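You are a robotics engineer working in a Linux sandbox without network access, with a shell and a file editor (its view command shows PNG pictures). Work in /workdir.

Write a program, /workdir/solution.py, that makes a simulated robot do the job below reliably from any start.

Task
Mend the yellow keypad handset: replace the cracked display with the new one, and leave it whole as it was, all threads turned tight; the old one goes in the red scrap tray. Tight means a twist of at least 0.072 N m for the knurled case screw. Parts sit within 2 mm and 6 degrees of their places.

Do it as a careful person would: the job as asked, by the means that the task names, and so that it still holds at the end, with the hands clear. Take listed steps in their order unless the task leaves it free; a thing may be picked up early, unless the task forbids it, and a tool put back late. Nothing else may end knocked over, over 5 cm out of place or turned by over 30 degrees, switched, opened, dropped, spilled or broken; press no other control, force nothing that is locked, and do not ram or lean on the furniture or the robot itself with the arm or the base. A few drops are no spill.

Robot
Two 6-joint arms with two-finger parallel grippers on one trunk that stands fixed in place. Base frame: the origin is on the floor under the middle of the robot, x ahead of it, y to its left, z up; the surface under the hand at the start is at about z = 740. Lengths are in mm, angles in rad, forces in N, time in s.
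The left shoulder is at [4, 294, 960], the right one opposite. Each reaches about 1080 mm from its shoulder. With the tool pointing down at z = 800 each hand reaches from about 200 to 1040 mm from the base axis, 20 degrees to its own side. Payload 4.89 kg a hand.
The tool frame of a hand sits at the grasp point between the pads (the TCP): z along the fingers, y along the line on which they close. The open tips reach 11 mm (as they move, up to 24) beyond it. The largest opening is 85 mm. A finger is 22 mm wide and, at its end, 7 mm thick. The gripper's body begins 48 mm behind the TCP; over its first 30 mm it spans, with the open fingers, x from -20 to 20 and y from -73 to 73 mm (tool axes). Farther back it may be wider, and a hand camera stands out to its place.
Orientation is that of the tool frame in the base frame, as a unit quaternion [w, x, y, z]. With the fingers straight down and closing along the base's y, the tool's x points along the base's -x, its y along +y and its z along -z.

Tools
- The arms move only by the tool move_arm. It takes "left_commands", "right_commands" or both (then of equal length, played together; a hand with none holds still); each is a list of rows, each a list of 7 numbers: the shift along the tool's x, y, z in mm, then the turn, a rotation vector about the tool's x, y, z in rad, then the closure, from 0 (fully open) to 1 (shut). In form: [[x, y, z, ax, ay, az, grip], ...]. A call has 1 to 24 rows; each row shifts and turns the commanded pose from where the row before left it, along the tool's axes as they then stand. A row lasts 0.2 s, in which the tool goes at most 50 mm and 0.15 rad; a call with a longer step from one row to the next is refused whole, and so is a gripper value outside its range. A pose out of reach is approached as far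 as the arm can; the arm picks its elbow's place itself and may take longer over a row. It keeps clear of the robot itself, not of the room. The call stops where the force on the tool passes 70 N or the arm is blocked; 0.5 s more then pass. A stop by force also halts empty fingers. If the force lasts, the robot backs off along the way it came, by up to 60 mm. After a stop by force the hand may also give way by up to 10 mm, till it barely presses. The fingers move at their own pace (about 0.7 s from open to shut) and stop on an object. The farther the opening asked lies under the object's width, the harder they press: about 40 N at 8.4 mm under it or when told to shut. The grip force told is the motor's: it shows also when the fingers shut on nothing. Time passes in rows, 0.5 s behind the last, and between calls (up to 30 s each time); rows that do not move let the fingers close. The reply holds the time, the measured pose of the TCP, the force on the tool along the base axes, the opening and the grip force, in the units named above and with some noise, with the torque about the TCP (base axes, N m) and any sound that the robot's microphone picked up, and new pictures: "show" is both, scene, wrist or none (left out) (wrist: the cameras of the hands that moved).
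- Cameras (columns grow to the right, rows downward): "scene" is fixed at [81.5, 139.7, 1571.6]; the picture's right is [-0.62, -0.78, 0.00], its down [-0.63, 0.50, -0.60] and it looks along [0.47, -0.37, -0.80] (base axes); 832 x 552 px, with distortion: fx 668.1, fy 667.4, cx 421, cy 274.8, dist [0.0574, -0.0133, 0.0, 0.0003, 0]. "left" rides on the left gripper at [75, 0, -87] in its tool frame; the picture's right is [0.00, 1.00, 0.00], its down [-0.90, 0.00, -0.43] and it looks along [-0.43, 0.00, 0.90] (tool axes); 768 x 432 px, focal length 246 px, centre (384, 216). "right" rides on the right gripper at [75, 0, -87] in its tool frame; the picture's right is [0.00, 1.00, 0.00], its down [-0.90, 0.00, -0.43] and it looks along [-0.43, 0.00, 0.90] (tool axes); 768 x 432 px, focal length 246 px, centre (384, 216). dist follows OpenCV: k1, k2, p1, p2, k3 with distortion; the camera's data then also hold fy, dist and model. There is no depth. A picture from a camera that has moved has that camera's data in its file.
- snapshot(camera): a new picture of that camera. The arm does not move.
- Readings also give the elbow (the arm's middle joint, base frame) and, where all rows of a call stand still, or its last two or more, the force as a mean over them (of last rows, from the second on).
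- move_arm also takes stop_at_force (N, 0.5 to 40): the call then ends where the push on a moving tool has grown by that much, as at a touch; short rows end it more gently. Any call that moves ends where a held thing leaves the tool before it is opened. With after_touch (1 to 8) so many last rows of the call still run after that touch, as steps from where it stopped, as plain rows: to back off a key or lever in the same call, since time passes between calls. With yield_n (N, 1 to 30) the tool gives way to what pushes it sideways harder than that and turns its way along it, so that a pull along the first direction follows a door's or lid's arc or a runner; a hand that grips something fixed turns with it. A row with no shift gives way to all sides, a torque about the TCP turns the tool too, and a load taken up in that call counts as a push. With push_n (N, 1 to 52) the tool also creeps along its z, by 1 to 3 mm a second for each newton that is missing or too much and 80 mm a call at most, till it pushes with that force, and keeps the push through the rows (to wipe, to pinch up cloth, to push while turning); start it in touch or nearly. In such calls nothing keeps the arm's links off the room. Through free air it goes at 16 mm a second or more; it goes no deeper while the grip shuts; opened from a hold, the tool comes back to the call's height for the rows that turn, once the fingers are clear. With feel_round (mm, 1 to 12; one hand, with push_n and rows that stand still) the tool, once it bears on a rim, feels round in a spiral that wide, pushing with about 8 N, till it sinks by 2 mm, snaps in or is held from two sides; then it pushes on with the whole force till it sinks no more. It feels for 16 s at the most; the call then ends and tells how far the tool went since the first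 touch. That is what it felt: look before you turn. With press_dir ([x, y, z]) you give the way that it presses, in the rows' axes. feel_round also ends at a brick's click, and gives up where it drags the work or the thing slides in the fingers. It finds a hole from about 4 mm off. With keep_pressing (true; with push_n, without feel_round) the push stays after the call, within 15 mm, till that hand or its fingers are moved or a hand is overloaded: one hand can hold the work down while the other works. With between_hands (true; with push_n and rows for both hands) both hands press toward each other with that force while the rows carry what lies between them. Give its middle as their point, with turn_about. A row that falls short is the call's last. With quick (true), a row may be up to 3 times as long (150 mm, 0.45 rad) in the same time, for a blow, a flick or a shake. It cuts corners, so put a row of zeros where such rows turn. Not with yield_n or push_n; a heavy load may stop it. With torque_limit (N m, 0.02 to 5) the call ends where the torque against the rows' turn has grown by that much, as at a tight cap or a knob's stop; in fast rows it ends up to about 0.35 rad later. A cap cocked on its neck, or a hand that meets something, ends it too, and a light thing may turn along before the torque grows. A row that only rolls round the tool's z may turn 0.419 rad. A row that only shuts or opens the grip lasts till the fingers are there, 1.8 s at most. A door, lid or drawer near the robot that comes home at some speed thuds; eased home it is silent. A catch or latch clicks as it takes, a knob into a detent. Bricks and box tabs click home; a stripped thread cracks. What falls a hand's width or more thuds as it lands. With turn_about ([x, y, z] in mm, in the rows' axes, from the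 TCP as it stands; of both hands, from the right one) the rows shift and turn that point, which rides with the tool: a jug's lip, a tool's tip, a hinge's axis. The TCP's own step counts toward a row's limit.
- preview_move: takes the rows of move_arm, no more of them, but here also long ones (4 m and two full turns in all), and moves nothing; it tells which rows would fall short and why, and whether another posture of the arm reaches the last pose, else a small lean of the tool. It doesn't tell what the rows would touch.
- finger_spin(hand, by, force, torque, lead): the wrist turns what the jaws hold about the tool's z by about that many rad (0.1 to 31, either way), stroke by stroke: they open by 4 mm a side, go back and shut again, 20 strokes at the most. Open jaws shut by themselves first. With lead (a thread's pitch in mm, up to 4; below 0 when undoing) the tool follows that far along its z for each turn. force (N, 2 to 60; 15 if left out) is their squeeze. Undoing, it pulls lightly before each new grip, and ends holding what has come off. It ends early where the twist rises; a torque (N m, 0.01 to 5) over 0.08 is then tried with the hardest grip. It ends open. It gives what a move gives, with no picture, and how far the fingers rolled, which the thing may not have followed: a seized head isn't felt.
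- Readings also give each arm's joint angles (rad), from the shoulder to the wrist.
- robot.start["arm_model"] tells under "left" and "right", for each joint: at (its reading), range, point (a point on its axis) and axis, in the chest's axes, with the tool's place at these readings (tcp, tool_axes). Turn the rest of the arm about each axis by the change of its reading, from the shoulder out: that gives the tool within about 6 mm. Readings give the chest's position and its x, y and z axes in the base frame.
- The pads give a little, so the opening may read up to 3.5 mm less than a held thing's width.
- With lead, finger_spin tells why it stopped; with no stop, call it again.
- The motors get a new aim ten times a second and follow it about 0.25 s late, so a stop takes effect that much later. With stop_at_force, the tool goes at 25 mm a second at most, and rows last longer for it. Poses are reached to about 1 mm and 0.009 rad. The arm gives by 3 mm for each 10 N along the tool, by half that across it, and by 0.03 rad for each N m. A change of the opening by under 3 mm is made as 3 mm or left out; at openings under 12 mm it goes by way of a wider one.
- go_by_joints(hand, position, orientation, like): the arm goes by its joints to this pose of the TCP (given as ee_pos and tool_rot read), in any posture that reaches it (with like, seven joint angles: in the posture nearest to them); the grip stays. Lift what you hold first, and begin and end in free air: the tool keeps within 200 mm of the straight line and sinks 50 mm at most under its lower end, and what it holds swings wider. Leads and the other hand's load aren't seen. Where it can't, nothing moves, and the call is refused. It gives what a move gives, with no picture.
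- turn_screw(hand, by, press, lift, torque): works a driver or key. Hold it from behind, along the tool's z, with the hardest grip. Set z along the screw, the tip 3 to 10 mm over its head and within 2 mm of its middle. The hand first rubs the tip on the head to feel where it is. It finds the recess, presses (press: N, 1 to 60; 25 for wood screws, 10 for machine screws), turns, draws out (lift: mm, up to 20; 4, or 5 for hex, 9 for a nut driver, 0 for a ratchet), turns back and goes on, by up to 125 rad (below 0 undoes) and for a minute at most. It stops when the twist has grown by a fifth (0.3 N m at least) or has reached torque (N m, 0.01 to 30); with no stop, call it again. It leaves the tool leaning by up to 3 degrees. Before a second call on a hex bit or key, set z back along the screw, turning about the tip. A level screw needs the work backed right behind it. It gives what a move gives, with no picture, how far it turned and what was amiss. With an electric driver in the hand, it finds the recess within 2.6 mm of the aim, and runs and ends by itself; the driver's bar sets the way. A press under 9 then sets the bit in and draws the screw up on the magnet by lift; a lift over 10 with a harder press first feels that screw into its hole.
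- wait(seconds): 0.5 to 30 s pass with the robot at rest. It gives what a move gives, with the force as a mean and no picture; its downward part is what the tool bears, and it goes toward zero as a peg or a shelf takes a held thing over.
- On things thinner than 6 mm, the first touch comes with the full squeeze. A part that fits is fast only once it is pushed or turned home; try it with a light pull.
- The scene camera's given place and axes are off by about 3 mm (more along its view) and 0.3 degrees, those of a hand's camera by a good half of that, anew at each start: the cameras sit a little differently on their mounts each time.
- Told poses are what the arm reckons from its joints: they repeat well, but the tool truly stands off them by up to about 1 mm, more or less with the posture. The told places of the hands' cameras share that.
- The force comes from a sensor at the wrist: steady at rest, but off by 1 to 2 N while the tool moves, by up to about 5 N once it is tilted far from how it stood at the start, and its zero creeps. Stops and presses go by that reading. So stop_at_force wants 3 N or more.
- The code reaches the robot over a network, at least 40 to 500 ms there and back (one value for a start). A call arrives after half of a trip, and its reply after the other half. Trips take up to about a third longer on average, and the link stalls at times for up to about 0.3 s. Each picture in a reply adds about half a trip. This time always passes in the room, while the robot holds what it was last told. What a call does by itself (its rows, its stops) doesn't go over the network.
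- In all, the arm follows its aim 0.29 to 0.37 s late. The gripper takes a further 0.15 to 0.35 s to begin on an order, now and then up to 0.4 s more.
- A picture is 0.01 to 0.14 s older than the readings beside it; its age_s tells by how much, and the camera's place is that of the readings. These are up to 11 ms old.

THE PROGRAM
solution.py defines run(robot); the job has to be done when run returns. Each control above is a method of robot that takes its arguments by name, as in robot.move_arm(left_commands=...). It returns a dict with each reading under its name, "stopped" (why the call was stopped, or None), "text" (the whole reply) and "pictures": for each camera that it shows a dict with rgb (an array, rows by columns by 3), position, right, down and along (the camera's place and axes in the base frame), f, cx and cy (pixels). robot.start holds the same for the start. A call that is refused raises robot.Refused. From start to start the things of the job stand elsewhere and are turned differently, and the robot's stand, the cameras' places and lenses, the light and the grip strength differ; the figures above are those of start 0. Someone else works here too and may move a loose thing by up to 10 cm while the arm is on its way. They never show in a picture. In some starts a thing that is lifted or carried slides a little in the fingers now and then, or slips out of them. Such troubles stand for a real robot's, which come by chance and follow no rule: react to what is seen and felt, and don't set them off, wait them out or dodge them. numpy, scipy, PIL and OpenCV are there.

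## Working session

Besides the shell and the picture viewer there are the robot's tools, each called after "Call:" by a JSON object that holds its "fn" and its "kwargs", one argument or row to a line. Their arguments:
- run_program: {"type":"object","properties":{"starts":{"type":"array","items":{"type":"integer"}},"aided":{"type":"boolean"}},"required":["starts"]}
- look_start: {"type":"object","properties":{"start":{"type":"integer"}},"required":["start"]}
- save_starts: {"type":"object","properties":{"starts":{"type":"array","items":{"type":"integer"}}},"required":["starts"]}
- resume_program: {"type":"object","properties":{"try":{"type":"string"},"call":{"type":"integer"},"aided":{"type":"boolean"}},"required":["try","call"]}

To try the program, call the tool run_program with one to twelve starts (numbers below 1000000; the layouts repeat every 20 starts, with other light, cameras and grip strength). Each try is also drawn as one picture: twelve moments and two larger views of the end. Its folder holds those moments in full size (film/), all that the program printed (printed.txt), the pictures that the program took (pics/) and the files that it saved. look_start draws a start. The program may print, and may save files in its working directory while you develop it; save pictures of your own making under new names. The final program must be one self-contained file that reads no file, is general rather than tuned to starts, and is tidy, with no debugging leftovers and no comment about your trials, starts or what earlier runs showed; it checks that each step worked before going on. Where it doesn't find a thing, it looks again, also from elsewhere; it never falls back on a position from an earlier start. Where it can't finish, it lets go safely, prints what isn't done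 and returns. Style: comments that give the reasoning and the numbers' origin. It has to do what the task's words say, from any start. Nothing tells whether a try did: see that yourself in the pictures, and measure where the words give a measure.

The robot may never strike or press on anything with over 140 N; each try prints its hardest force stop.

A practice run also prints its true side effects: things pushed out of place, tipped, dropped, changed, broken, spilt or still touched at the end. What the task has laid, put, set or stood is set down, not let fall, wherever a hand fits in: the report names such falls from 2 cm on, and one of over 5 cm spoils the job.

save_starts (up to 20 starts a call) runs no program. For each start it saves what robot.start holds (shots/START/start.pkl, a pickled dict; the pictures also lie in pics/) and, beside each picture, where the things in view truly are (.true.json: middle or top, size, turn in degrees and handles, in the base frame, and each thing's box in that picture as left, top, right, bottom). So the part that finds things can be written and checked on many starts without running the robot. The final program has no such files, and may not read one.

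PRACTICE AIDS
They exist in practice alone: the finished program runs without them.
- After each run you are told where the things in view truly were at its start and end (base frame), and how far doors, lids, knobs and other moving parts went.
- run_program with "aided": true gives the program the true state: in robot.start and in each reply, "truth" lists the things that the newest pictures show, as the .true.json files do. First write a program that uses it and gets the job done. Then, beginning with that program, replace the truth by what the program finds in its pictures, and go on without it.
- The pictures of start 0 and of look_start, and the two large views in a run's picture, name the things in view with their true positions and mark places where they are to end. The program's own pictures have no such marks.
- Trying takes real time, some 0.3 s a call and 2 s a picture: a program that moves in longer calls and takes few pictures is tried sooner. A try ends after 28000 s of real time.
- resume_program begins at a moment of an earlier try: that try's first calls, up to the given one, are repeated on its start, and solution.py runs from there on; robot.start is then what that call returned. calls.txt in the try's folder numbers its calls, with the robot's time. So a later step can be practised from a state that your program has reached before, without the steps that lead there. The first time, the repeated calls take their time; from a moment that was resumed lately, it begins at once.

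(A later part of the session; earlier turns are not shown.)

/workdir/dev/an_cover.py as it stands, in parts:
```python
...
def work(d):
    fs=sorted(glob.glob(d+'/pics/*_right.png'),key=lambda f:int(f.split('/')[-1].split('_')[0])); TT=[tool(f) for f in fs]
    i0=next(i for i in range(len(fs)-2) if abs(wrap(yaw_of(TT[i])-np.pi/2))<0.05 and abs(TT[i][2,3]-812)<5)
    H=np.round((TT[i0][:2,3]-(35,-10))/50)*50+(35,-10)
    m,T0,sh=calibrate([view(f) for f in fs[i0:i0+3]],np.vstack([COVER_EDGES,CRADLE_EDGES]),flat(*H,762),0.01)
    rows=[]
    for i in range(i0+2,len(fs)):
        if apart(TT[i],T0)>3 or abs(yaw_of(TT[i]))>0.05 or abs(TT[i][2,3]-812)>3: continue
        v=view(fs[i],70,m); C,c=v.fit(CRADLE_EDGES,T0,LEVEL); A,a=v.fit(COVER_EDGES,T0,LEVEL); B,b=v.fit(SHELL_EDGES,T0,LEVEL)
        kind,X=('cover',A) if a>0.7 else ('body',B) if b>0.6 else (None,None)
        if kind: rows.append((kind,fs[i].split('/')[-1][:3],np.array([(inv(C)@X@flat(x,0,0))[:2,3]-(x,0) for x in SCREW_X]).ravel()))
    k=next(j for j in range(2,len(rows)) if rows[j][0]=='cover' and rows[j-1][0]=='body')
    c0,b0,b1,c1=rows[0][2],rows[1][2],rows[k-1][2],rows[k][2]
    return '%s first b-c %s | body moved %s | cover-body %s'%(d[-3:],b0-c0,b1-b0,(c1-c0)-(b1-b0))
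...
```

View /workdir/runs/074_start164/film.png

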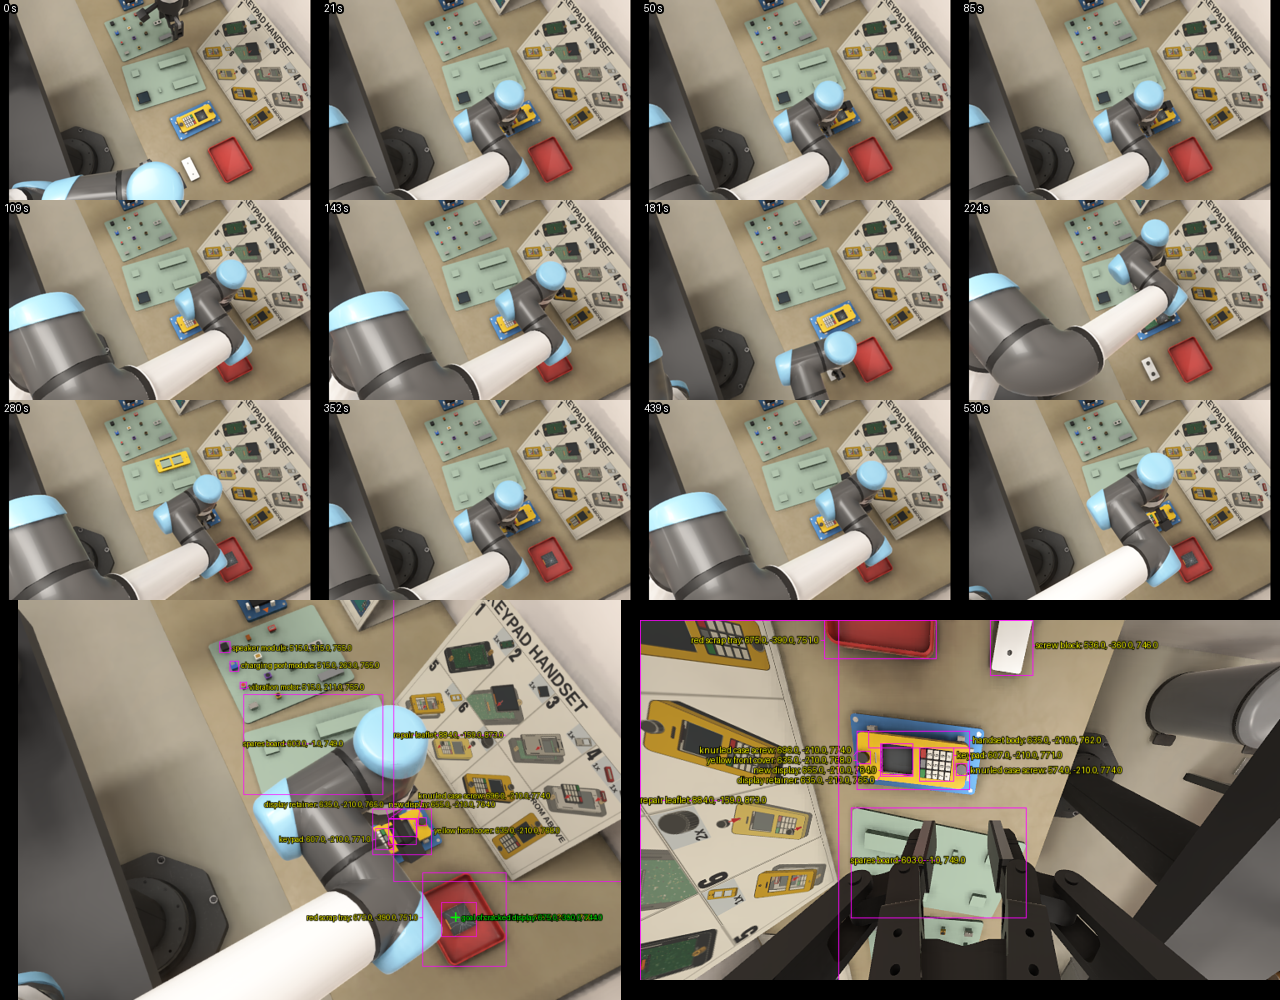

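```bash
cd /workdir && sed -n 420,900p solution.py
```

```text
HANDSET_BOXES = [(0, 0, 0, 136, 58), (0, 0, -13.9, 172, 94), *[(x, 0, 10, 10, 10) for x in SCREW_X],
                 *[(x, 0, -3, 10, 72) for x in (-57, 57)], *[(0, y, -3, 150, 10) for y in (-17.5, 17.5)]]
BOARD_BOXES = [(0, 0, 5, 290, 200), (55, 50, 19, 112, 30), (73, -50, 16, 94, 32), (-100, 50, 12, 28, 28),
               (-30, -50, 12, 8, 18), (-100, -60, 12, 28, 28)]
RIDER_BOXES = [(-28, 0, 12.2, 42, 42), (47, 0, 9, 9, 22)]   # keypad and earpiece, on the retainer
BLOCK_BOXES = [(0, 0, 12, 34, 76)]
TRAY_BOXES = [(0, 0, 4, 110, 130), *[(x, 0, 22, 7, 130) for x in (-51.5, 51.5)],
              *[(0, y, 22, 110, 7) for y in (-61.5, 61.5)]]


# --------------------------------------------------------------------------- parts that have fallen

WAYS = np.array([(np.cos(t), np.sin(t)) for t in np.linspace(0, 2 * np.pi, 48, endpoint=False)])


def best_of(results):
    return max(results, key=lambda result: result[1])


def plate_pose(views, edges, near, reach):
    """The pose of a flat part that has fallen, and the share of its edges that fit."""
    return best_of(fit(views, edges, T, LEANING, (7, 4, 2.5, 1.5, 1.5))
                   for view in views for T in view.find_leaning(edges, near, reach))


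def dark_spots(views, ground, near, reach):
    """Points just above the ground at which the views agree on a dark spot of a screw head's size, with scores."""
    axis = np.arange(-reach, reach, 1.0)
    grid = np.stack(np.broadcast_arrays(near[0, 3] + axis[:, None], near[1, 3] + axis, 0), -1)
    floor, spots = ground(grid), []
    # The head's middle lies 3.5 to 9.5 mm above what bears it.
    for z in np.arange(floor.min() + 4, floor.max() + 10, 4):
        slope = 0
        for view in views:
            pixels = view.project(grid + (0, 0, z))
            # Opening wipes out the bright shank and the glints.
            light = cv2.morphologyEx(view.sample(view.rgb, pixels).max(2), cv2.MORPH_OPEN, np.ones((5, 5)))
            gx, gy = np.gradient(cv2.GaussianBlur(np.log(light + 0.1), (0, 0), 1.5))
            slope = slope + (gx + 1j * gy) * (view.sample(view.free, pixels) > 0.99) / (np.hypot(gx, gy) + 0.03)
        score = np.mean([(complex(x, -y) * np.roll(slope, (-round(7 * x), -round(7 * y)), (0, 1))).real
                         for x, y in WAYS[::3]], 0) * (np.abs(floor + 6.5 - z) < 5) / len(views)
        peaks = np.argwhere((score == cv2.dilate(score, np.ones((15, 15)))) & (score > 0.3))
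        spots += [(grid[i, j] + (0, 0, z), score[i, j]) for i, j in peaks]
    return sorted(spots, key=lambda spot: -spot[1])[:10]


def dark_outline(view, centre):
    """The pixels at which the dark spot round that point ends."""
    size = SCREW_WIDTH / 2 * view.focal[0] / np.linalg.norm(view.camera[:3, 3] - centre)
    rays = view.project(centre) + WAYS[:, None] * np.arange(0.25 * size, 1.6 * size, 0.25)[:, None]
    light = view.sample(view.rgb, rays).max(2)
    # The first steep rise counts, not a brighter edge beyond it.
    rise = (light[:, 8:] - light[:, :-8]) / (np.maximum.accumulate(light, 1)[:, :-8] + 0.01)
    edge = rays[np.arange(len(WAYS)), rise.argmax(1) + 4]
    return edge[view.sample(view.free, edge[None])[0] > 0.99]


def shank_sign(views, centre, axis):
    """How clearly a thin bright or dark line runs from the head along the axis."""
    ridges = []
    for view in views:
        side = np.cross(axis, view.camera[:3, 3] - centre)
        line = centre + np.outer(SCREW_HEAD / 2 + SCREW_SHANK * np.linspace(0.4, 0.9, 4), axis)
        lines = line + np.outer((-3, 0, 3), side / np.linalg.norm(side))[:, None]
        left, mid, right = view.sample(view.rgb, view.project(lines))
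        ridges.append(np.abs(mid - np.clip(mid, np.minimum(left, right), np.maximum(left, right))).mean())
    return np.mean(ridges)


def screw_pose(views, centre):
    """The pose of a screw that lies anyhow, by its head's outlines, and the share of them that fit."""
    rims = np.vstack([np.c_[WAYS * (SCREW_WIDTH / 2 - inward), np.full(len(WAYS), side * (SCREW_HEAD / 2 - down))]
                      for side in (-1, 1) for inward, down in ((SCREW_BEVEL, 0), (0, SCREW_BEVEL))])

    def refine(tilt, yaw, freedom):
        def posed(c):
            return flat(*(centre + c[:3]), yaw + c[3]) @ pitched(tilt + c[4])

        def misses(c):
            # How far each point lies outside the rims' hull, which is the most in any direction.
            # The last unknown is the part of a pixel by which a soft lens shifts the outline all round.
            return np.concatenate([np.max(points @ WAYS.T - np.max(view.project(apply(posed(c), rims)) @ WAYS.T, 0), 1)
                                   for view, points in zip(views, outlines)]) - c[5]

        c = np.zeros(6)
        for reach in (4, 2):
            c = robust_solve(misses, c, (3, 3, 3, 0.5, freedom, 0.5), reach)
        return posed(c), np.sum(np.maximum(1 - np.abs(misses(c)) / 2, 0)) / len(WAYS) / len(views)

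    # On level ground a screw rests on its tip or head, on tip and rim, or on its side.
    rests = [(0, 0), *((SCREW_LEAN, yaw) for yaw in range(6)), *((np.pi / 2, yaw) for yaw in range(3))]
    # The outlines are found the better, the nearer the start is to the head's middle.
    for _ in range(2):
        outlines = [dark_outline(view, centre) for view in views]
        T, share = best_of(refine(*rest, 0.001) for rest in rests)
        centre = T[:3, 3]
    # Any other tilt needs something to lean on, so it has to fit clearly better.
    other, more = best_of(refine(*rest, 0.5) for rest in rests[1:])
    if more > share + 0.04:
        T, share = other, more
    # A shank that points down may be hidden, so that is assumed unless it shows at the other end,
    # where it gives 0.2 or more against the 0.03 of the head's bare face.
    axis = T[:3, 2]
    if shank_sign(views, centre, axis) > shank_sign(views, centre, -axis) + 0.12 * axis[2]:
        T = T @ pitched(np.pi)
    return T @ inv(HEAD_MIDDLE), share


def hand_outline(width):
    """Points on fingers, links and camera while the hand closes on that width, with a margin."""
    fingers = [(x, side * (opening / 2 + dy), dz - finger_reach(opening))
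               for opening in (width, width + 11) for side in (-1, 1) for x in (-12, -6, 0, 6, 12)
               for dy, dz in ((0, 0), (8, 0), (0, 12), (8, 12), (0, 26), (8, 26), (4, 42), (26, 42))]
    return np.array(fingers + [(-100, y, 67) for y in (-25, 25)])


def enters_hole(held):
    """Whether a screw that is held so can be stood in a hole: the shank must show 3 mm below the fingers."""
    corners = apply(inv(held), [(x, 0, -finger_reach(SCREW_WIDTH)) for x in (-11, 11)])
    return held[2, 2] > 0.9 and corners[:, 2].min() > 3 - SCREW_SHANK


def laying_pitch(held):
    """The hand's pitch that sets a screw down as upright as can be, in a pose in which it rests.

    Camera down, the hand can pitch by 0.45 rad before the camera nears the bench; camera up, by 0.87.
    """
    x, y, z = held[:3, 2]
    lean = np.arctan2(x, z)
    rest = 0 if enters_hole(held) else SCREW_LEAN if abs(lean) < 1.75 else np.pi / 2
    return np.clip(np.copysign(rest, lean) - lean, -0.45, 0.87) if abs(y) < 0.5 else 0.0


# --------------------------------------------------------------------------- the arm

FLIP = np.diag([-1.0, 1, -1, 1])
WRIST_LIMIT = 2.95            # the last joint's range is 3.05 either way
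WRIST = (0, 0, 242)           # where the wrist's axes meet, seen from the TCP; from the arm's model


class Mishap(Exception):
    """A move went wrong, for instance because a part slipped out. The step can be tried again."""


class Unfinished(Exception):
    """The job cannot go on; the message says why."""


class Hand:
    """One arm. Its poses are upright: flat(x, y, z, 0) has the fingers down and the camera toward the robot.

    Moves are first queued as rows and then sent together by go(), as every call costs time.
    """

    def __init__(self, robot, side):
        self.robot, self.side = robot, side
        self.mount = None             # the camera's, once it is measured
        self.right_limit = -np.inf    # the wrist stays left of this y
        self.rows = []
        self._read(robot.start)
        self.aim = self.at.copy()
        self.closure = float(np.clip(1 - self.opening / 85, 0, 1))

    def _read(self, reply):
        def told(name):
            return reply[f'{self.side}_{name}']
        w, x, y, z = told('tool_rot')
        self.at = pose(told('ee_pos'), Rotation.from_quat([x, y, z, w]).as_rotvec()) @ FLIP
        self.opening = told('width')
        self.force = np.array(reply.get(f'{self.side}_mean force', told('force')))
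        self.torque = told('ft_torque')[2]
        self.wrist = told('joint angles')[6]

    def _row(self, shift=(0, 0, 0), turn=(0, 0, 0)):
        """Queues one row in the upright axes, rounded as the arm will round it."""
        shift, turn = np.round(shift, 1), np.round(turn, 3)
        self.aim = self.aim @ pose(shift, turn)
        self.wrist -= turn[2]
        self.rows.append([*map(float, FLIP[:3, :3] @ shift), *map(float, FLIP[:3, :3] @ turn), self.closure])

    def rest(self, rows=1):
        for _ in range(rows):
            self._row()
        return self

    def jaws(self, opening):
        self.closure = float(np.clip(1 - opening / 85, 0, 1))
        return self.rest()

    def roll(self, angle):
        """Rolls about the fingers' axis; above 0 is clockwise from above, the way a screw goes in."""
        count = int(np.ceil(abs(angle) / 0.417))
        for step in np.diff(np.round(np.linspace(0, angle, count + 1), 3)):
            self._row(turn=(0, 0, -step))
        return self

    def to(self, goal, step=35.0):
        """Goes straight to the goal, after rolling the way round that the wrist allows."""
        if apply(goal, WRIST)[1] < min(self.right_limit, apply(self.aim, WRIST)[1] - 5):
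            raise Unfinished('the arm would come too near the wall')
        roll = -wrap(yaw_of(goal) - yaw_of(self.aim))
        if abs(self.wrist + roll) > WRIST_LIMIT + 0.05:
            roll -= np.sign(roll) * 2 * np.pi
        if abs(roll) > 0.3:
            self.roll(roll)
        start = self.aim
        change = twist(inv(start) @ goal)
        count = int(max(1, np.ceil(np.linalg.norm(change[:3]) / step), np.ceil(np.linalg.norm(change[3:]) / 0.12)))
        for share in np.arange(1, count + 1) / count:
            row = twist(inv(self.aim) @ start @ pose(share * change[:3], share * change[3:]))
            self._row(row[:3], row[3:])
        return self

    def by(self, dz, step=35.0):
        return self.to(raised(self.aim, dz), step)

    def align(self, goal):
        """Goes to a goal close by. The arm ignores turns under 0.009 rad, so it swings wider and back."""
        return self.to(goal @ flat(0, 0, 0, 0.022)).to(goal)

    def reaches(self, goal):
        """Whether the arm can get to the goal from above; with the tool leaning, the robot's body may be in its way."""
        trial = copy.copy(self)
        trial.rows = []
        trial.to(at_height(goal, self.aim[2, 3]), 500).to(goal, 500)
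        return 'fall short' not in self.robot.preview_move(**{f'{self.side}_commands': trial.rows[:24]})['text']

    def go(self, **options):
        """Sends the queued rows. Returns whether a guarded move ended at a touch."""
        rows, self.rows = self.rows, []
        for first in range(0, len(rows), 24):
            reply = self.robot.move_arm(**{f'{self.side}_commands': rows[first:first + 24]}, show='none', **options)
            self._read(reply)
            why = reply['stopped']
            if why and 'stop_at_force' in options and 'as was asked' in why:
                self.aim = at_height(self.aim, self.at[2, 3])
                return True
            if why or 'out of reach' in reply['text']:
                self.aim = self.at.copy()
                # Where the arm has run into something, another attempt would only do so again.
                raise (Mishap if not why or 'left the tool' in why else Unfinished)(why or 'a pose is out of reach')
        return False

    def arrive(self):
        """Ends a move in free air, and learns from it how the arm's landings lie off their aims."""
        turned = any(np.linalg.norm(row[3:6]) > 0.015 for row in self.rows)
        self.rest().go()
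        miss = twist(inv(self.aim) @ self.at)
        if np.linalg.norm(miss[:3]) > 5:
            self.aim = self.at.copy()
            raise Mishap('the arm fell short of its goal')
        # Each landing scatters by 0.25 mm on its own, so only a part of the miss is taken over.
        self.aim = self.aim @ pose(0.3 * miss[:3], 0.3 * turned * miss[3:])

    def settle(self, goal):
        """Lands the fingertips within 0.25 mm of the goal, seen from above.

        The joints move in steps, which leave the tool up to 1 mm off. A lean too slight to matter
        makes them round differently, so leans along a spiral are tried till one lands well.
        """
        tips = flat(0, 0, -finger_reach(self.opening))
        for k in range(12):
            lean = 0.0015 * np.sqrt(k) * np.array([np.cos(2.4 * k), np.sin(2.4 * k), 0])
            self.to(goal @ flat(0, 0, 3, 0.022)).to(goal @ tips @ pose(turn=lean) @ inv(tips)).arrive()
            if apart(self.at @ tips, goal @ tips) < 0.25 + 0.05 * max(k - 5, 0):
                return

    def lower(self, depth, step=1.5):
        """Goes down by the depth or till it touches; slowly, as a stop takes 0.3 s to act."""
        return self.by(-depth, step).go(stop_at_force=3.5)

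    def land(self, height):
        """Goes down to that height, to about 0.4 mm. False if something is in the way."""
        depth, allowed = self.aim[2, 3] - height, 0.4
        while not self.lower(depth, 2.7):
            miss = self.at[2, 3] - height
            if abs(miss) < allowed:
                return True
            # Steps under 1 mm are ignored by the arm, so it lands anew.
            self.by(2)
            depth, allowed = 2 + miss / 2, allowed + 0.1
        return False

    def press(self, depth=1.2):
        """Leans on what it touches; the arm gives like a spring of 3.3 N a millimetre."""
        self.to(at_height(self.aim, self.at[2, 3] - depth)).rest(2).go()

    def ease(self):
        """Takes a press back: a fingertip that bears on something loose would drag it along as it opens."""
        return self.by(1.6).rest()

    def holds(self, width):
        """The pads give, so the opening reads up to 3.5 mm under the width; empty fingers close further."""
        return abs(self.opening - width + 1) < 3

    def look(self):
        picture = self.robot.snapshot(camera=self.side)['pictures'][self.side]
        return View(picture, self.at @ FLIP, self.opening, self.mount)


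# --------------------------------------------------------------------------- what is known of each thing

# Ribs cover half of a seated display's sides, except for a gap of 9 mm at its upper end. Leaning by
# 20 degrees, the fingers (22 mm wide) get one corner down into that gap and stay clear of the ribs.
CORNER_GRIP = flat(20.2, 0, 0.5) @ pitched(np.radians(20)) @ flat(-11, 0, finger_reach(44))
# A finger that pinches a rib lifts the whole handset. Beside the retainer, x = -43 to -13 is free of ribs.
GAP_GRIP = flat(-28, 0, 1.6 + finger_reach(50))
CLEARING = (-50, 0, 5)        # the free middle of the spares board


class Thing:
    """Something that is known by its edges; `at` is the pose in which it was last seen."""

    def __init__(self, name, edges, boxes, period=2 * np.pi, proof=0.6):
        self.name, self.edges, self.boxes = name, edges, boxes
        self.period = period          # the turn after which it looks the same
        self.proof = proof            # share of its edges that must fit at a new place; more for plain shapes
        self.at = None
        self.twin = None              # another thing that looks like it

    def bears(self, other):
        if self.at is None or other.at is None:
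            return False
        return np.all(np.abs((inv(self.at) @ other.at)[:2, 3]) < np.array(self.boxes[0][3:]) / 2)


class Part(Thing):
    """A flat thing that is carried, as a rule by its two long sides."""

    carry = 17.0                      # height above the handset's body: clear of all, yet under 5 cm from the bench
    play = (12, 3, 0.1)               # how far it may be off its stand: sideways, upward and in tilt
    turns = (0, 1.2, -1.2, 2.4, -2.4)   # a search covers 0.6 rad either way

    def __init__(self, name, edges, width, tips, ends, seat, store, stand, grip_x=0.0, hover=4.0, **looks):
        half_length, _, height = np.abs(edges[:, :3]).max(0)
        super().__init__(name, edges, [(0, 0, height, 2 * half_length, width)], **looks)
        self.width = width
        self.tips = tips              # the fingertips' height above its underside
        self.slack = height - tips    # how far what lies under the fingers may keep them above their lowest aim
        self.ends = ends              # middle and width of the stretch by which it can be taken lengthwise
        self.seat = flat(*seat)       # its place in the handset's frame
        self.store, self.stand = store, flat(*stand)   # the fixture that it is put aside on, and its place there
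        self.grip = flat(grip_x, 0, tips + finger_reach(width))   # the hand's pose in its frame
        self.seat_grip = self.grip    # the same for taking it out of its seat, where ribs may be in the way
        self.hover = hover            # from this height on it may meet something on its way into the seat
        self.held, self.span = None, width   # its pose in the hand's frame and its width between the pads

    def is_stored(self):
        off = inv(self.store.at @ self.stand) @ self.at
        return np.all(np.array([np.abs(off[:2, 3]).max(), off[2, 3], tilt_of(off)]) < self.play)

    def fallen_pose(self, views, near, ground):
        """Its likeliest pose within 130 mm of near, and how well that fits."""
        return plate_pose(views, self.edges, near, 130)

    def grips(self, usual):
        """Ways to take it as it lies: the hand's pose, the width between the pads and a handicap.

        A part that leans on one long side leaves no room for a finger there, but its ends are free.
        The fingers aim 1.5 mm low, as the height that was seen may be off by that.
        """
        middle, length = self.ends
        lengthwise = flat(middle, 0, self.tips + finger_reach(length), np.pi / 2)
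        for grip, width, handicap in ((usual, self.width, 0), (lengthwise, length, 1),
                                      (lengthwise @ flat(0, 0, 0, np.pi), length, 1)):
            for slide in (0, 6, -6):
                yield raised(self.at @ grip @ flat(slide, 0, 0), -1.5), width, handicap + abs(slide) / 6


class Screw(Part):
    """A case screw, which is taken by its knurled head."""

    carry = 25.0
    turns = (0, 0)

    def __init__(self, name, x, block):
        super().__init__(name, SCREW_EDGES, 14, 1.4, None, (x, 0, COVER_TOP), block, (0, 20 * np.sign(x), 12),
                         period=0, proof=0.8)
        self.slack = 1.8

    def is_stored(self):
        """Judged by the head's middle, which is seen more surely than the tilt; leaning, it lies 3.5 mm higher."""
        off = inv(self.store.at @ self.stand @ HEAD_MIDDLE) @ self.at @ HEAD_MIDDLE
        return np.abs(off[:2, 3]).max() < 2.5 and off[2, 3] < 2 and off[2, 2] > 0

    def fallen_pose(self, views, near, ground):
        results = [(near, 0.0)]
        for centre, darkness in dark_spots(views, ground, near, 130):
            T, share = screw_pose(views, centre)
            # Weighted so, a screw scores like a flat part: above 0.75, where other dark spots stay under 0.65.
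            results.append((T, 0.76 * share + 0.38 * darkness))
        return best_of(results)

    def grips(self, usual):
        """Grips across the head or from end to end; the more upright it can then be set down, the better."""
        head, axis = self.at @ HEAD_MIDDLE, self.at[:3, 2]
        for yaw in np.arctan2(axis[1], axis[0]) + np.arange(8) * np.pi / 4:
            for pitch in (0, 0.45, -0.45, 0.7):
                for slide in (0, 6, -6):
                    # The fingertips reach 2.2 mm beyond the head's middle, as they do in the usual grip.
                    goal = flat(*head[:3, 3], yaw) @ pitched(pitch) @ flat(slide, 0, finger_reach(self.width) - 2.2)
                    held = inv(goal) @ self.at
                    if not 0.2 < abs(held[1, 2]) < 0.95:
                        turn = laying_pitch(held)
                        yield goal, self.width, 4 * tilt_of(pitched(turn) @ held) + abs(turn) + abs(slide) / 12


# --------------------------------------------------------------------------- the job

TIGHT = 0.092                 # N m: the 0.072 asked for, plus twice the scatter of a mean of four readings
LOOK = 50.0                   # TCP above the handset's body: the fingertips pass 7 mm over the screw heads
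RIB = 2.0                     # height of the ribs that hold the parts in their seats
STROKE_GAP = 22.0             # opening in which the fingers turn freely round a screw head
THREAD = 2.8                  # a screw that its thread has just taken stands this much higher than a tight one
ACROSS = flat(0, 0, 0, -np.pi / 2)   # turned so, the fingers hide least of the handset from the camera


class Job:
    def __init__(self, robot):
        self.robot = robot
        self.hand = Hand(robot, 'right')
        self.handset = Thing('handset', np.vstack([COVER_EDGES, CRADLE_EDGES, shifted(KEYPAD_EDGES, (-28, 0, 5))]),
                             HANDSET_BOXES)
        self.board = board = Thing('spares board', BOARD_EDGES, BOARD_BOXES)
        self.block = Thing('screw block', BLOCK_EDGES, BLOCK_BOXES, np.pi, proof=0.8)
        self.tray = Thing('scrap tray', TRAY_EDGES, TRAY_BOXES, np.pi, proof=0.5)
        # The fingers ride off a part unless they cover 2.5 mm of its side, so thin ones are taken low.
        # Cover and retainer are shells: their rims hang 10 and 4 mm below the tops of their stands.
        # Both are too long for the fingers, which take them lengthwise through their windows.
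        self.cover = Part('cover', COVER_EDGES, 58, 3.0, (-3.3, 9), (0, 0, 0), board, (55, 50, 9), hover=13.0)
        self.retainer = Part('retainer', RETAINER_EDGES, 50, 1.8, (-26.1, 54.4), (0, 0, 0), board, (73, -50, 12),
                             grip_x=-5.0, hover=7.0)
        self.retainer.boxes += RIDER_BOXES
        self.keypad = Part('keypad', KEYPAD_EDGES, 42, 1.4, (0, 42), (-28, 0, 5), board, CLEARING)
        self.earpiece = Part('earpiece', EARPIECE_EDGES, 22, 0.8, (0, 8.6), (47, 0, 5), board, CLEARING, period=np.pi)
        self.new = Part('new display', DISPLAY_EDGES, 44, 0.8, (0, 46), (20, 0, 0), board, (-100, -60, 12))
        self.old = Part('cracked display', DISPLAY_EDGES, 44, 0.8, (0, 46), (20, 0, 0), self.tray, (0, 0, 4))
        self.old.play = (35, 14, 1.0)   # anywhere in the tray will do
        self.old.seat_grip = self.new.seat_grip = CORNER_GRIP
        self.retainer.seat_grip = GAP_GRIP
        self.screws = [Screw(f'{end} screw', x, self.block) for end, x in zip(('lower', 'upper'), SCREW_X)]
        self.fixtures = [self.handset, self.block, board, self.tray]
        self.parts = [self.cover, self.retainer, self.old, self.new, *self.screws]
        for one, other in ((self.old, self.new), self.screws):
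            one.twin, other.twin = other, one
        self.bench = BENCH
        self.far_limit = np.inf
        self.carried = None

    # ----------------------------------------------------------------------- finding things

    def above(self, T, height=LOOK):
        return at_height(levelled(T), self.bench + BODY_TOP + height)

    def lookout(self, T, yaw, height=LOOK):
        """A pose from which to search round T, as near to it as leaflet and wall allow."""
        x, y = min(T[0, 3], self.far_limit - 60), max(T[1, 3], self.hand.right_limit + 10)
        return self.above(flat(x, y, 0, yaw), height)

    def surfaces(self, part):
        """Where the part can lie: poses of the surfaces and their half sizes, the upper ones first."""
        return [(raised(self.handset.at, part.seat[2, 3]), (68, 29)),
                (raised(self.block.at, 12), (17, 38)),
                (raised(self.tray.at, 4), (55, 65)),
                (part.store.at @ part.stand, (20, 15)),
                (raised(self.board.at, 5), (145, 100)),
                (flat(0, 0, self.bench), (np.inf, np.inf))]

    def support(self, part, T):
        """The height at which the part would lie at that place."""
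        return next(top[2, 3] for top, half in self.surfaces(part) if np.all(np.abs((inv(top) @ T)[:2, 3]) < half))

    def recognise(self, view, thing, reach, near=None):
        """Looks for the thing within reach of its last place, and notes where it is."""
        if thing.twin:
            view.hide(thing.edges, thing.twin.at)
        near, is_part = levelled(thing.at if near is None else near), isinstance(thing, Part)
        heights = [near[2, 3]]
        if is_part:
            near = at_height(near, self.support(thing, near))
            heights = sorted({top[2, 3] for top, _ in self.surfaces(thing)}, key=lambda z: abs(z - near[2, 3]))
```

```bash
cd /workdir && cat > dev/ends.py <<'E'
"""python dev/ends.py prefix -> /tmp/e.png : last hand picture of each run"""
import glob,cv2,numpy as np,sys
ims=[]
for d in sorted(glob.glob(f'/workdir/runs/{sys.argv[1]}_start*')):
    f=sorted(glob.glob(d+'/pics/*_right.png'))[-1]
    im=cv2.imread(f)[20:260,170:600].copy(); cv2.putText(im,d.split('start')[-1],(5,20),0,0.7,(0,255,0),2); ims.append(im)
cols=3
while len(ims)%cols: ims.append(0*ims[0])
cv2.imwrite('/tmp/e.png',np.vstack([np.hstack(ims[i:i+cols]) for i in range(0,len(ims),cols)]))
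E
python dev/ends.py 074; sed -n 900,1260p solution.py
```

```text
            heights = sorted({top[2, 3] for top, _ in self.surfaces(thing)}, key=lambda z: abs(z - near[2, 3]))
        best, T = -1.0, near

        def try_pose(guess, spread=LEVEL, doubt=0.0):
            nonlocal best, T
            fitted, share = view.fit(thing.edges, guess, spread)
            # A pose in which nothing is known to bear the part has to fit clearly better.
            if is_part and (abs(fitted[2, 3] - self.support(thing, fitted)) > 0.7 or tilt_of(fitted) > 0.02):
                doubt += 0.15
            if share - doubt > best:
                best, T = share - doubt, fitted

        try_pose(near)
        for z in heights:
            if best < 0.85:
                try_pose(view.find(thing.edges, at_height(near, z), reach, thing.period), doubt=0.1 * (best > 0.55))
        if best < 0.8 and is_part and thing.period:
            try_pose(T, LOOSE, 0.05)
        if thing.period > np.pi:
            # The outlines are nearly symmetric, so only the finer edges tell the ends apart.
            try_pose(T @ flat(0, 0, 0, np.pi), doubt=0.03)
        # Of a thing at a new place, more has to show before it is believed.
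        share, sight = (0.5, 0.25) if apart(T, near) < 5 else (thing.proof, 0.45)
        if best < share or view.in_sight(thing.edges, T) < sight:
            return False
        if not is_part:
            T = at_height(levelled(T), near[2, 3])
            # If someone has moved a fixture, what lay on it has gone along.
            for part in self.parts:
                if thing.bears(part) and apart(T, thing.at) > 5:
                    part.at = T @ inv(thing.at) @ part.at
        thing.at = T
        return True

    def hunt(self, fixture):
        """Looks for a fixture that is not at its place from three sides, and from higher up if the hand is empty."""
        for height, reach in [(LOOK, 130)] if self.carried else [(100, 130), (220, 260)]:
            for yaw in (0, np.pi / 2, -np.pi / 2):
                self.hand.to(self.lookout(fixture.at, yaw, height)).arrive()
                if self.recognise(self.look(), fixture, reach):
                    return
        raise Unfinished(f'the {fixture.name} is not to be found')

    def look(self):
        view = self.hand.look()
        if self.carried:
            view.hide(self.carried.edges, self.hand.at @ self.carried.held)
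        return view

    def locate(self, thing):
        """Ends with the hand over the thing and its pose measured from there, where errors matter least."""
        for _ in range(4):
            before = thing.at
            self.hand.to(self.above(self.hand.aim, max(LOOK, self.hand.aim[2, 3] - self.bench - BODY_TOP)))
            self.hand.to(self.above(before)).arrive()
            view = self.look()
            found = self.recognise(view, thing, 40)
            if found and apart(before, thing.at) < 8 and abs(wrap(yaw_of(before) - yaw_of(thing.at))) < 0.2:
                return view
            if isinstance(thing, Part):
                seen, thing.at = thing.at, before
                for fixture in [fixture for fixture in self.fixtures if fixture.bears(thing)]:
                    self.refresh(view, fixture)
                if found:
                    thing.at = seen
                elif apart(before, thing.at) < 1:
                    raise Mishap('it does not lie where it was')
            elif not found:
                self.hunt(thing)
        raise Unfinished(f'the {thing.name} is seen at another place each time')

    def survey(self, things, height, middle):
        """Finds things that stand at that height, from far above the middle and then from round it."""
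        wanted = list(things)
        for dx, dy, yaw in ((0, 0, 0), (-100, -120, 0), (-50, 150, 0), (0, 0, np.pi / 2)):
            x, y = middle[0] + dx, middle[1] + dy
            self.hand.jaws(85).to(flat(x, y, BENCH + 320, yaw), 45).arrive()
            view = self.look()
            for thing in (self.handset, *things):
                if thing in wanted and self.recognise(view, thing, 300, flat(x, y, height)):
                    wanted.remove(thing)
                if thing not in wanted:
                    view.hide(thing.edges, thing.at)
            if not wanted:
                return
        raise Unfinished('not found: ' + ', '.join(thing.name for thing in wanted))

    def gauge(self):
        """Finds the camera's true place on the hand and the handset's true pose."""
        hand, handset = self.hand, self.handset
        views = []
        for yaw in (np.pi / 2, -np.pi / 2, 0):
            hand.to(self.above(flat(*handset.at[:3, 3], yaw)), 45).arrive()
            views.append(self.look())
        edges = np.vstack([COVER_EDGES, CRADLE_EDGES])
        _, T, share = calibrate(views, edges, handset.at, 2.0)
        if share < 0.6:
            raise Mishap('the views of the handset do not agree')
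        # Pictures from above cannot tell a high camera from a low bench; a touch on a screw head can.
        top = self.feel_height(T @ self.screws[0].seat @ flat(0, 0, SCREW_HEAD))
        self.bench = top - SCREW_HEAD - COVER_TOP - BODY_TOP
        hand.mount, T, _ = calibrate(views, edges, at_height(levelled(T), self.bench + BODY_TOP), 0.01)
        # Which end is which is settled now, and the opened handset would not show it.
        handset.at, handset.edges, handset.period = levelled(T), COVER_EDGES, np.pi
        for part in (self.cover, self.retainer, self.keypad, self.earpiece, self.old, *self.screws):
            part.at = handset.at @ part.seat

    def feel_height(self, spot):
        """Touches the spot with shut fingers and returns its height."""
        hand, reach = self.hand, finger_reach(0)
        hand.jaws(0).to(self.above(spot)).to(raised(levelled(spot), reach + 5)).arrive()
        if not hand.lower(11):
            raise Unfinished('the fingers feel nothing where a screw head should be')
        hand.press()
        height = hand.at[2, 3] - reach
        hand.to(self.above(hand.aim))
        return height

    def refresh(self, view, fixture):
        """Measures a fixture anew if enough of it shows. False if it is neither at its place nor near it."""
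        return view.in_sight(fixture.edges, fixture.at) < 0.3 or self.recognise(view, fixture, 130)

    # ----------------------------------------------------------------------- carrying parts

    def still_holds(self):
        return self.carried and self.hand.holds(self.carried.span)

    def usual_grip(self, part):
        return part.seat_grip if apart(part.at, self.handset.at @ part.seat) < 10 else part.grip

    def grasp(self, part, goal, width, clearance):
        """Feels its way down to the goal from that far above it, takes the part and queues a short lift."""
        hand = self.hand
        hand.align(at_height(goal, max(hand.aim[2, 3], goal[2, 3] + clearance))).to(raised(goal, clearance)).go()
        if not hand.land(goal[2, 3]) and hand.at[2, 3] > goal[2, 3] + 1.2:
            raise Mishap('the fingers met something beside it')
        # 8.4 mm under the width gives the full grip.
        hand.jaws(width - 8.5).go()
        if not hand.holds(width):
            raise Mishap('the fingers missed it')
        # The pads have squared the part and centred it between them; only x and z are as the hand landed.
        self.carried, part.span, part.held = part, width, inv(goal) @ part.at
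        part.held[[0, 2], 3] = (inv(hand.at) @ part.at)[[0, 2], 3]
        hand.by(6, 3)

    def in_hand(self, view, part):
        """Measures how the part lies in the fingers: it can slide and pitch, but the pads fix the rest."""
        if not self.still_holds():
            raise Mishap('it slipped out')
        # A screw's outline looks the same at any pitch, and is too small to tell its height.
        now, spread = self.hand.at @ part.held, IN_PADS if part.period else UPRIGHT
        T, share = view.fit(part.edges, now, spread)
        if share < 0.7:
            for dx in (-8, -4, 0, 4, 8):
                for pitch in (-0.16, -0.08, 0, 0.08, 0.16) if part.period else (0,):
                    other, more = view.fit(part.edges, now @ pose((dx, 0, 0), (0, pitch, 0)), spread)
                    if more > share + 0.1:
                        T, share = other, more
        if share > 0.3:
            x, y, z, _, pitch, yaw = twist(inv(now) @ T)
            # A pitch under 0.012 rad is within the scatter of the fit.
            part.held = part.held @ pose((x, y, z), (0, pitch if abs(pitch) > 0.012 else 0, yaw))

    def bring(self, part, base, spot):
        """Carries the part over a spot on a fixture and measures both. Returns the hand's goal there."""
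        hand = self.hand
        hand.to(self.above(hand.aim @ part.held, part.carry) @ inv(part.held), 12)
        for _ in range(4):
            before = base.at
            hand.to(self.above(before @ spot, part.carry) @ inv(part.held), 25).arrive()
            view = hand.look()
            self.in_hand(view, part)
            view.hide(part.edges, hand.at @ part.held)
            if not self.refresh(view, base):
                self.hunt(base)
            if apart(before, base.at) < 5:
                return base.at @ spot @ inv(part.held)
        raise Unfinished(f'the {base.name} is seen at another place each time')

    def put(self, part, base, spot):
        hand = self.hand
        for _ in range(4):
            goal = self.bring(part, base, spot)
            hand.align(at_height(goal, hand.aim[2, 3])).to(raised(goal, part.hover), 12).go()
            hand.lower(part.hover + 3)
            hand.press()
            # Higher than this it rests on something. Low fingers stop on the ribs, with the part between them.
            if hand.at[2, 3] - goal[2, 3] < (1.0 + max(RIB - part.tips, 0) if base is self.handset else 2.5):
                break
        self.let_go()

    def let_go(self):
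        """Opens the fingers and queues the way up. The part is then to be looked for under them."""
        hand, part = self.hand, self.carried
        if part:
            part.at, self.carried = levelled(hand.at @ part.held), None
        hand.jaws(hand.opening + 11).to(at_height(hand.aim, max(hand.aim[2, 3], self.bench + BODY_TOP + LOOK)), 15)

    def dab(self, goal, clearance):
        """Comes down on the goal from that far above it, till it touches. Returns the hand's height there."""
        hand = self.hand
        hand.to(at_height(hand.aim, max(hand.aim[2, 3], goal[2, 3] + clearance)))
        hand.to(raised(goal, clearance), 6).go()
        hand.lower(clearance + SCREW_SHANK + 2)
        hand.press()
        return hand.at[2, 3]

    def sits(self, part, base):
        """Looks where the part is, and whether that is its place on the base: its stand, or flat in its seat."""
        place = base.at @ (part.seat if base is self.handset else part.stand)
        part.at = place if apart(part.at, place) < 3 else part.at
        view = self.locate(part)
        if base is not self.handset:
            return part.is_stored()
        if apart(part.at, place) > 10:
            return False
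        T, _ = view.fit(part.edges, part.at, SEATED)
        view.hide(part.edges, T)
        self.refresh(view, base)
        off = twist(inv(base.at @ part.seat) @ T)
        return np.hypot(*off[:2]) < 1.2 and off[2] < 1.2 and tilt_of(T) < 0.03 and abs(off[5]) < 0.03

    def move(self, part, base):
        """Takes the part to its place on the base, till it is seen to sit right there."""
        for _ in range(8):
            try:
                self.hand.jaws(part.width + 11)
                if self.sits(part, base):
                    return
                self.grasp(part, part.at @ self.usual_grip(part), part.width, 8)
                self.put(part, base, part.seat if base is self.handset else part.stand)
            except Mishap as mishap:
                self.rescue(part, mishap)
                if base is part.store and part.is_stored():
                    return
        raise Unfinished(f'the {part.name} would not go to its place')

    # ----------------------------------------------------------------------- parts that have fallen

    def ground(self, points, part):
        """The height of whatever stands under each of the points, apart from that part."""
        heights = np.full(points.shape[:-1], self.bench)
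        for thing in self.fixtures + self.parts:
            local = apply(inv(levelled(thing.at)), points)
            for x, y, top, length, width in thing.boxes if thing is not part else ():
                inside = (np.abs(local[..., 0] - x) < length / 2) & (np.abs(local[..., 1] - y) < width / 2)
                heights = np.where(inside, np.maximum(heights, thing.at[2, 3] + top), heights)
        return heights

    def inspect(self, part, place, yaw):
        """Looks round the place from three sides. Returns the part's likeliest pose there, and how well it fits."""
        hand, views = self.hand, []
        hand.jaws(85).to(self.above(hand.aim))
        for side in (np.pi / 2, -np.pi / 2, 0):
            hand.to(self.lookout(place, side)).arrive()
            views.append(hand.look())
            # Parts that have been put aside are not to be taken for this one.
            for other in self.parts:
                if other is part.twin or other is not part and other.is_stored():
                    views[-1].hide(other.edges, other.at)
        near = flat(*place[:2, 3], self.bench, yaw)
        return part.fallen_pose(views, near, lambda points: self.ground(points, part))

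    def seek(self, part):
        """Finds a part however it lies: round where it was last, and else round each of the fixtures."""
        for turn in part.turns:
            yaw, found = yaw_of(part.at) + turn, []
            for place in [thing.at for thing in (part, *self.fixtures)]:
                T, share = self.inspect(part, place, yaw)
                # What shows off to one side is measured again from close by.
                found.append(self.inspect(part, T, yaw) if share > 0.45 and apart(T, place) > 25 else (T, share))
                if found[-1][1] > 0.75:
                    break
            T, share = best_of(found)
            if share > 0.65:
                part.at = T
                return
        raise Unfinished(f'the {part.name} is not to be found')

    def take_up(self, part, tried):
        """Takes a part as it lies, by the best grip that is clear of everything and unlike those tried."""
        hand, options = self.hand, []
        for goal, width, handicap in part.grips(self.usual_grip(part)):
            points, wrist = apply(goal, hand_outline(width)), apply(goal, WRIST)
            rise = max(np.max(self.ground(points, part) - points[:, 2]), 0)
            has_room = rise < part.slack and wrist[0] < self.far_limit and wrist[1] > hand.right_limit
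            # Turned by more than 2.25 rad, the wrist would reach its end on the way to some places.
            if has_room and abs(yaw_of(goal)) < 2.25:
                # Grips within 12 mm and 0.4 rad of each other fail alike.
                alike = sum(np.linalg.norm(twist(inv(other) @ goal) * (1, 1, 1, 30, 30, 30)) < 12 for other in tried)
                options.append((handicap + rise + 3 * alike, raised(goal, rise), width))
        # From this height the fingers clear a cover that leans, whichever way they lean themselves.
        hand.to(self.above(hand.aim, 70)).go()
        for _, goal, width in sorted(options, key=lambda option: option[0]):
            if hand.reaches(goal):
                tried.append(goal)
                hand.jaws(width + 11)
                return self.grasp(part, goal, width, 25)
        raise Unfinished(f'the fingers cannot get at the {part.name}')

    def stand_up(self, screw):
        """Sets down a screw that is held anyhow: into the block if it can, or else more upright than it was."""
        hand, pitch, lean = self.hand, laying_pitch(screw.held), np.arctan2(*screw.held[[0, 2], 2])
        # The hand has to lean sideways, as the robot is close behind it. At the block it leans away from
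        # the wall; on the board the screw's head goes to the left, so that the next grip does.
        if enters_hole(screw.held):
            base, spot = self.block, screw.stand @ flat(0, 0, 0, np.copysign(np.pi / 2, pitch) * (abs(pitch) > 0.1))
        else:
            base, spot = self.board, flat(*CLEARING, np.copysign(np.pi / 2, lean))
        hand.to(self.above(hand.aim, LOOK + 4), 12).to(self.above(base.at @ spot, LOOK + 4), 25).go()
        if base is self.block:
            screw.held = pose(screw.held[:3, 3]) @ pitched(lean)
            self.enter_block(screw, spot)
        else:
            head = pose((screw.held @ HEAD_MIDDLE)[:3, 3])
            self.dab(raised(base.at @ spot, 8) @ pitched(pitch) @ inv(head), 12)

    def is_seated(self, part):
        """Whether a part that has fallen is in its seat after all."""
        seat, fallen = self.handset.at @ part.seat, part.at
        if part not in self.screws:
            return np.linalg.norm(twist(inv(seat) @ fallen) * (1, 1, 1, 60, 60, 15)) < 4
        # A screw that its thread holds must not be pulled at, however far it is in.
        if apart(fallen, seat) < 5 and (self.stands(part, THREAD) or self.stands(part, 0)):
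            return True
        part.at = fallen
        return False

    def rescue(self, part, mishap):
        """After a mishap, finds the part and brings it to its stand, unless it has fallen into its seat."""
        tried = []
        for _ in range(10):
            if mishap:
                print(f'{part.name}: {mishap}')
            try:
                # Fingers that have just lost a part need a moment to show it.
                self.hand.rest(3).go()
                if self.still_holds():
                    if part in self.screws:
                        self.stand_up(part)
                    else:
                        self.dab(self.bring(part, part.store, part.stand), 13)
                    self.hand.ease()
                self.let_go()
                self.seek(part)
                if part.is_stored() or self.is_seated(part):
                    return
                self.take_up(part, tried)
                mishap = None
            except Mishap as another:
                mishap = another
        raise Unfinished(f'the {part.name} cannot be picked up')

    # ----------------------------------------------------------------------- screws

    def over_hole(self, screw, tips):
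        """The hand's pose on the screw's axis, with the fingertips that far above the cover."""
        z = self.handset.at[2, 3] + COVER_TOP + tips + finger_reach(screw.width)
        return flat(*screw.at[:2, 3], z, yaw_of(self.hand.aim))

    def visit(self, screw):
```

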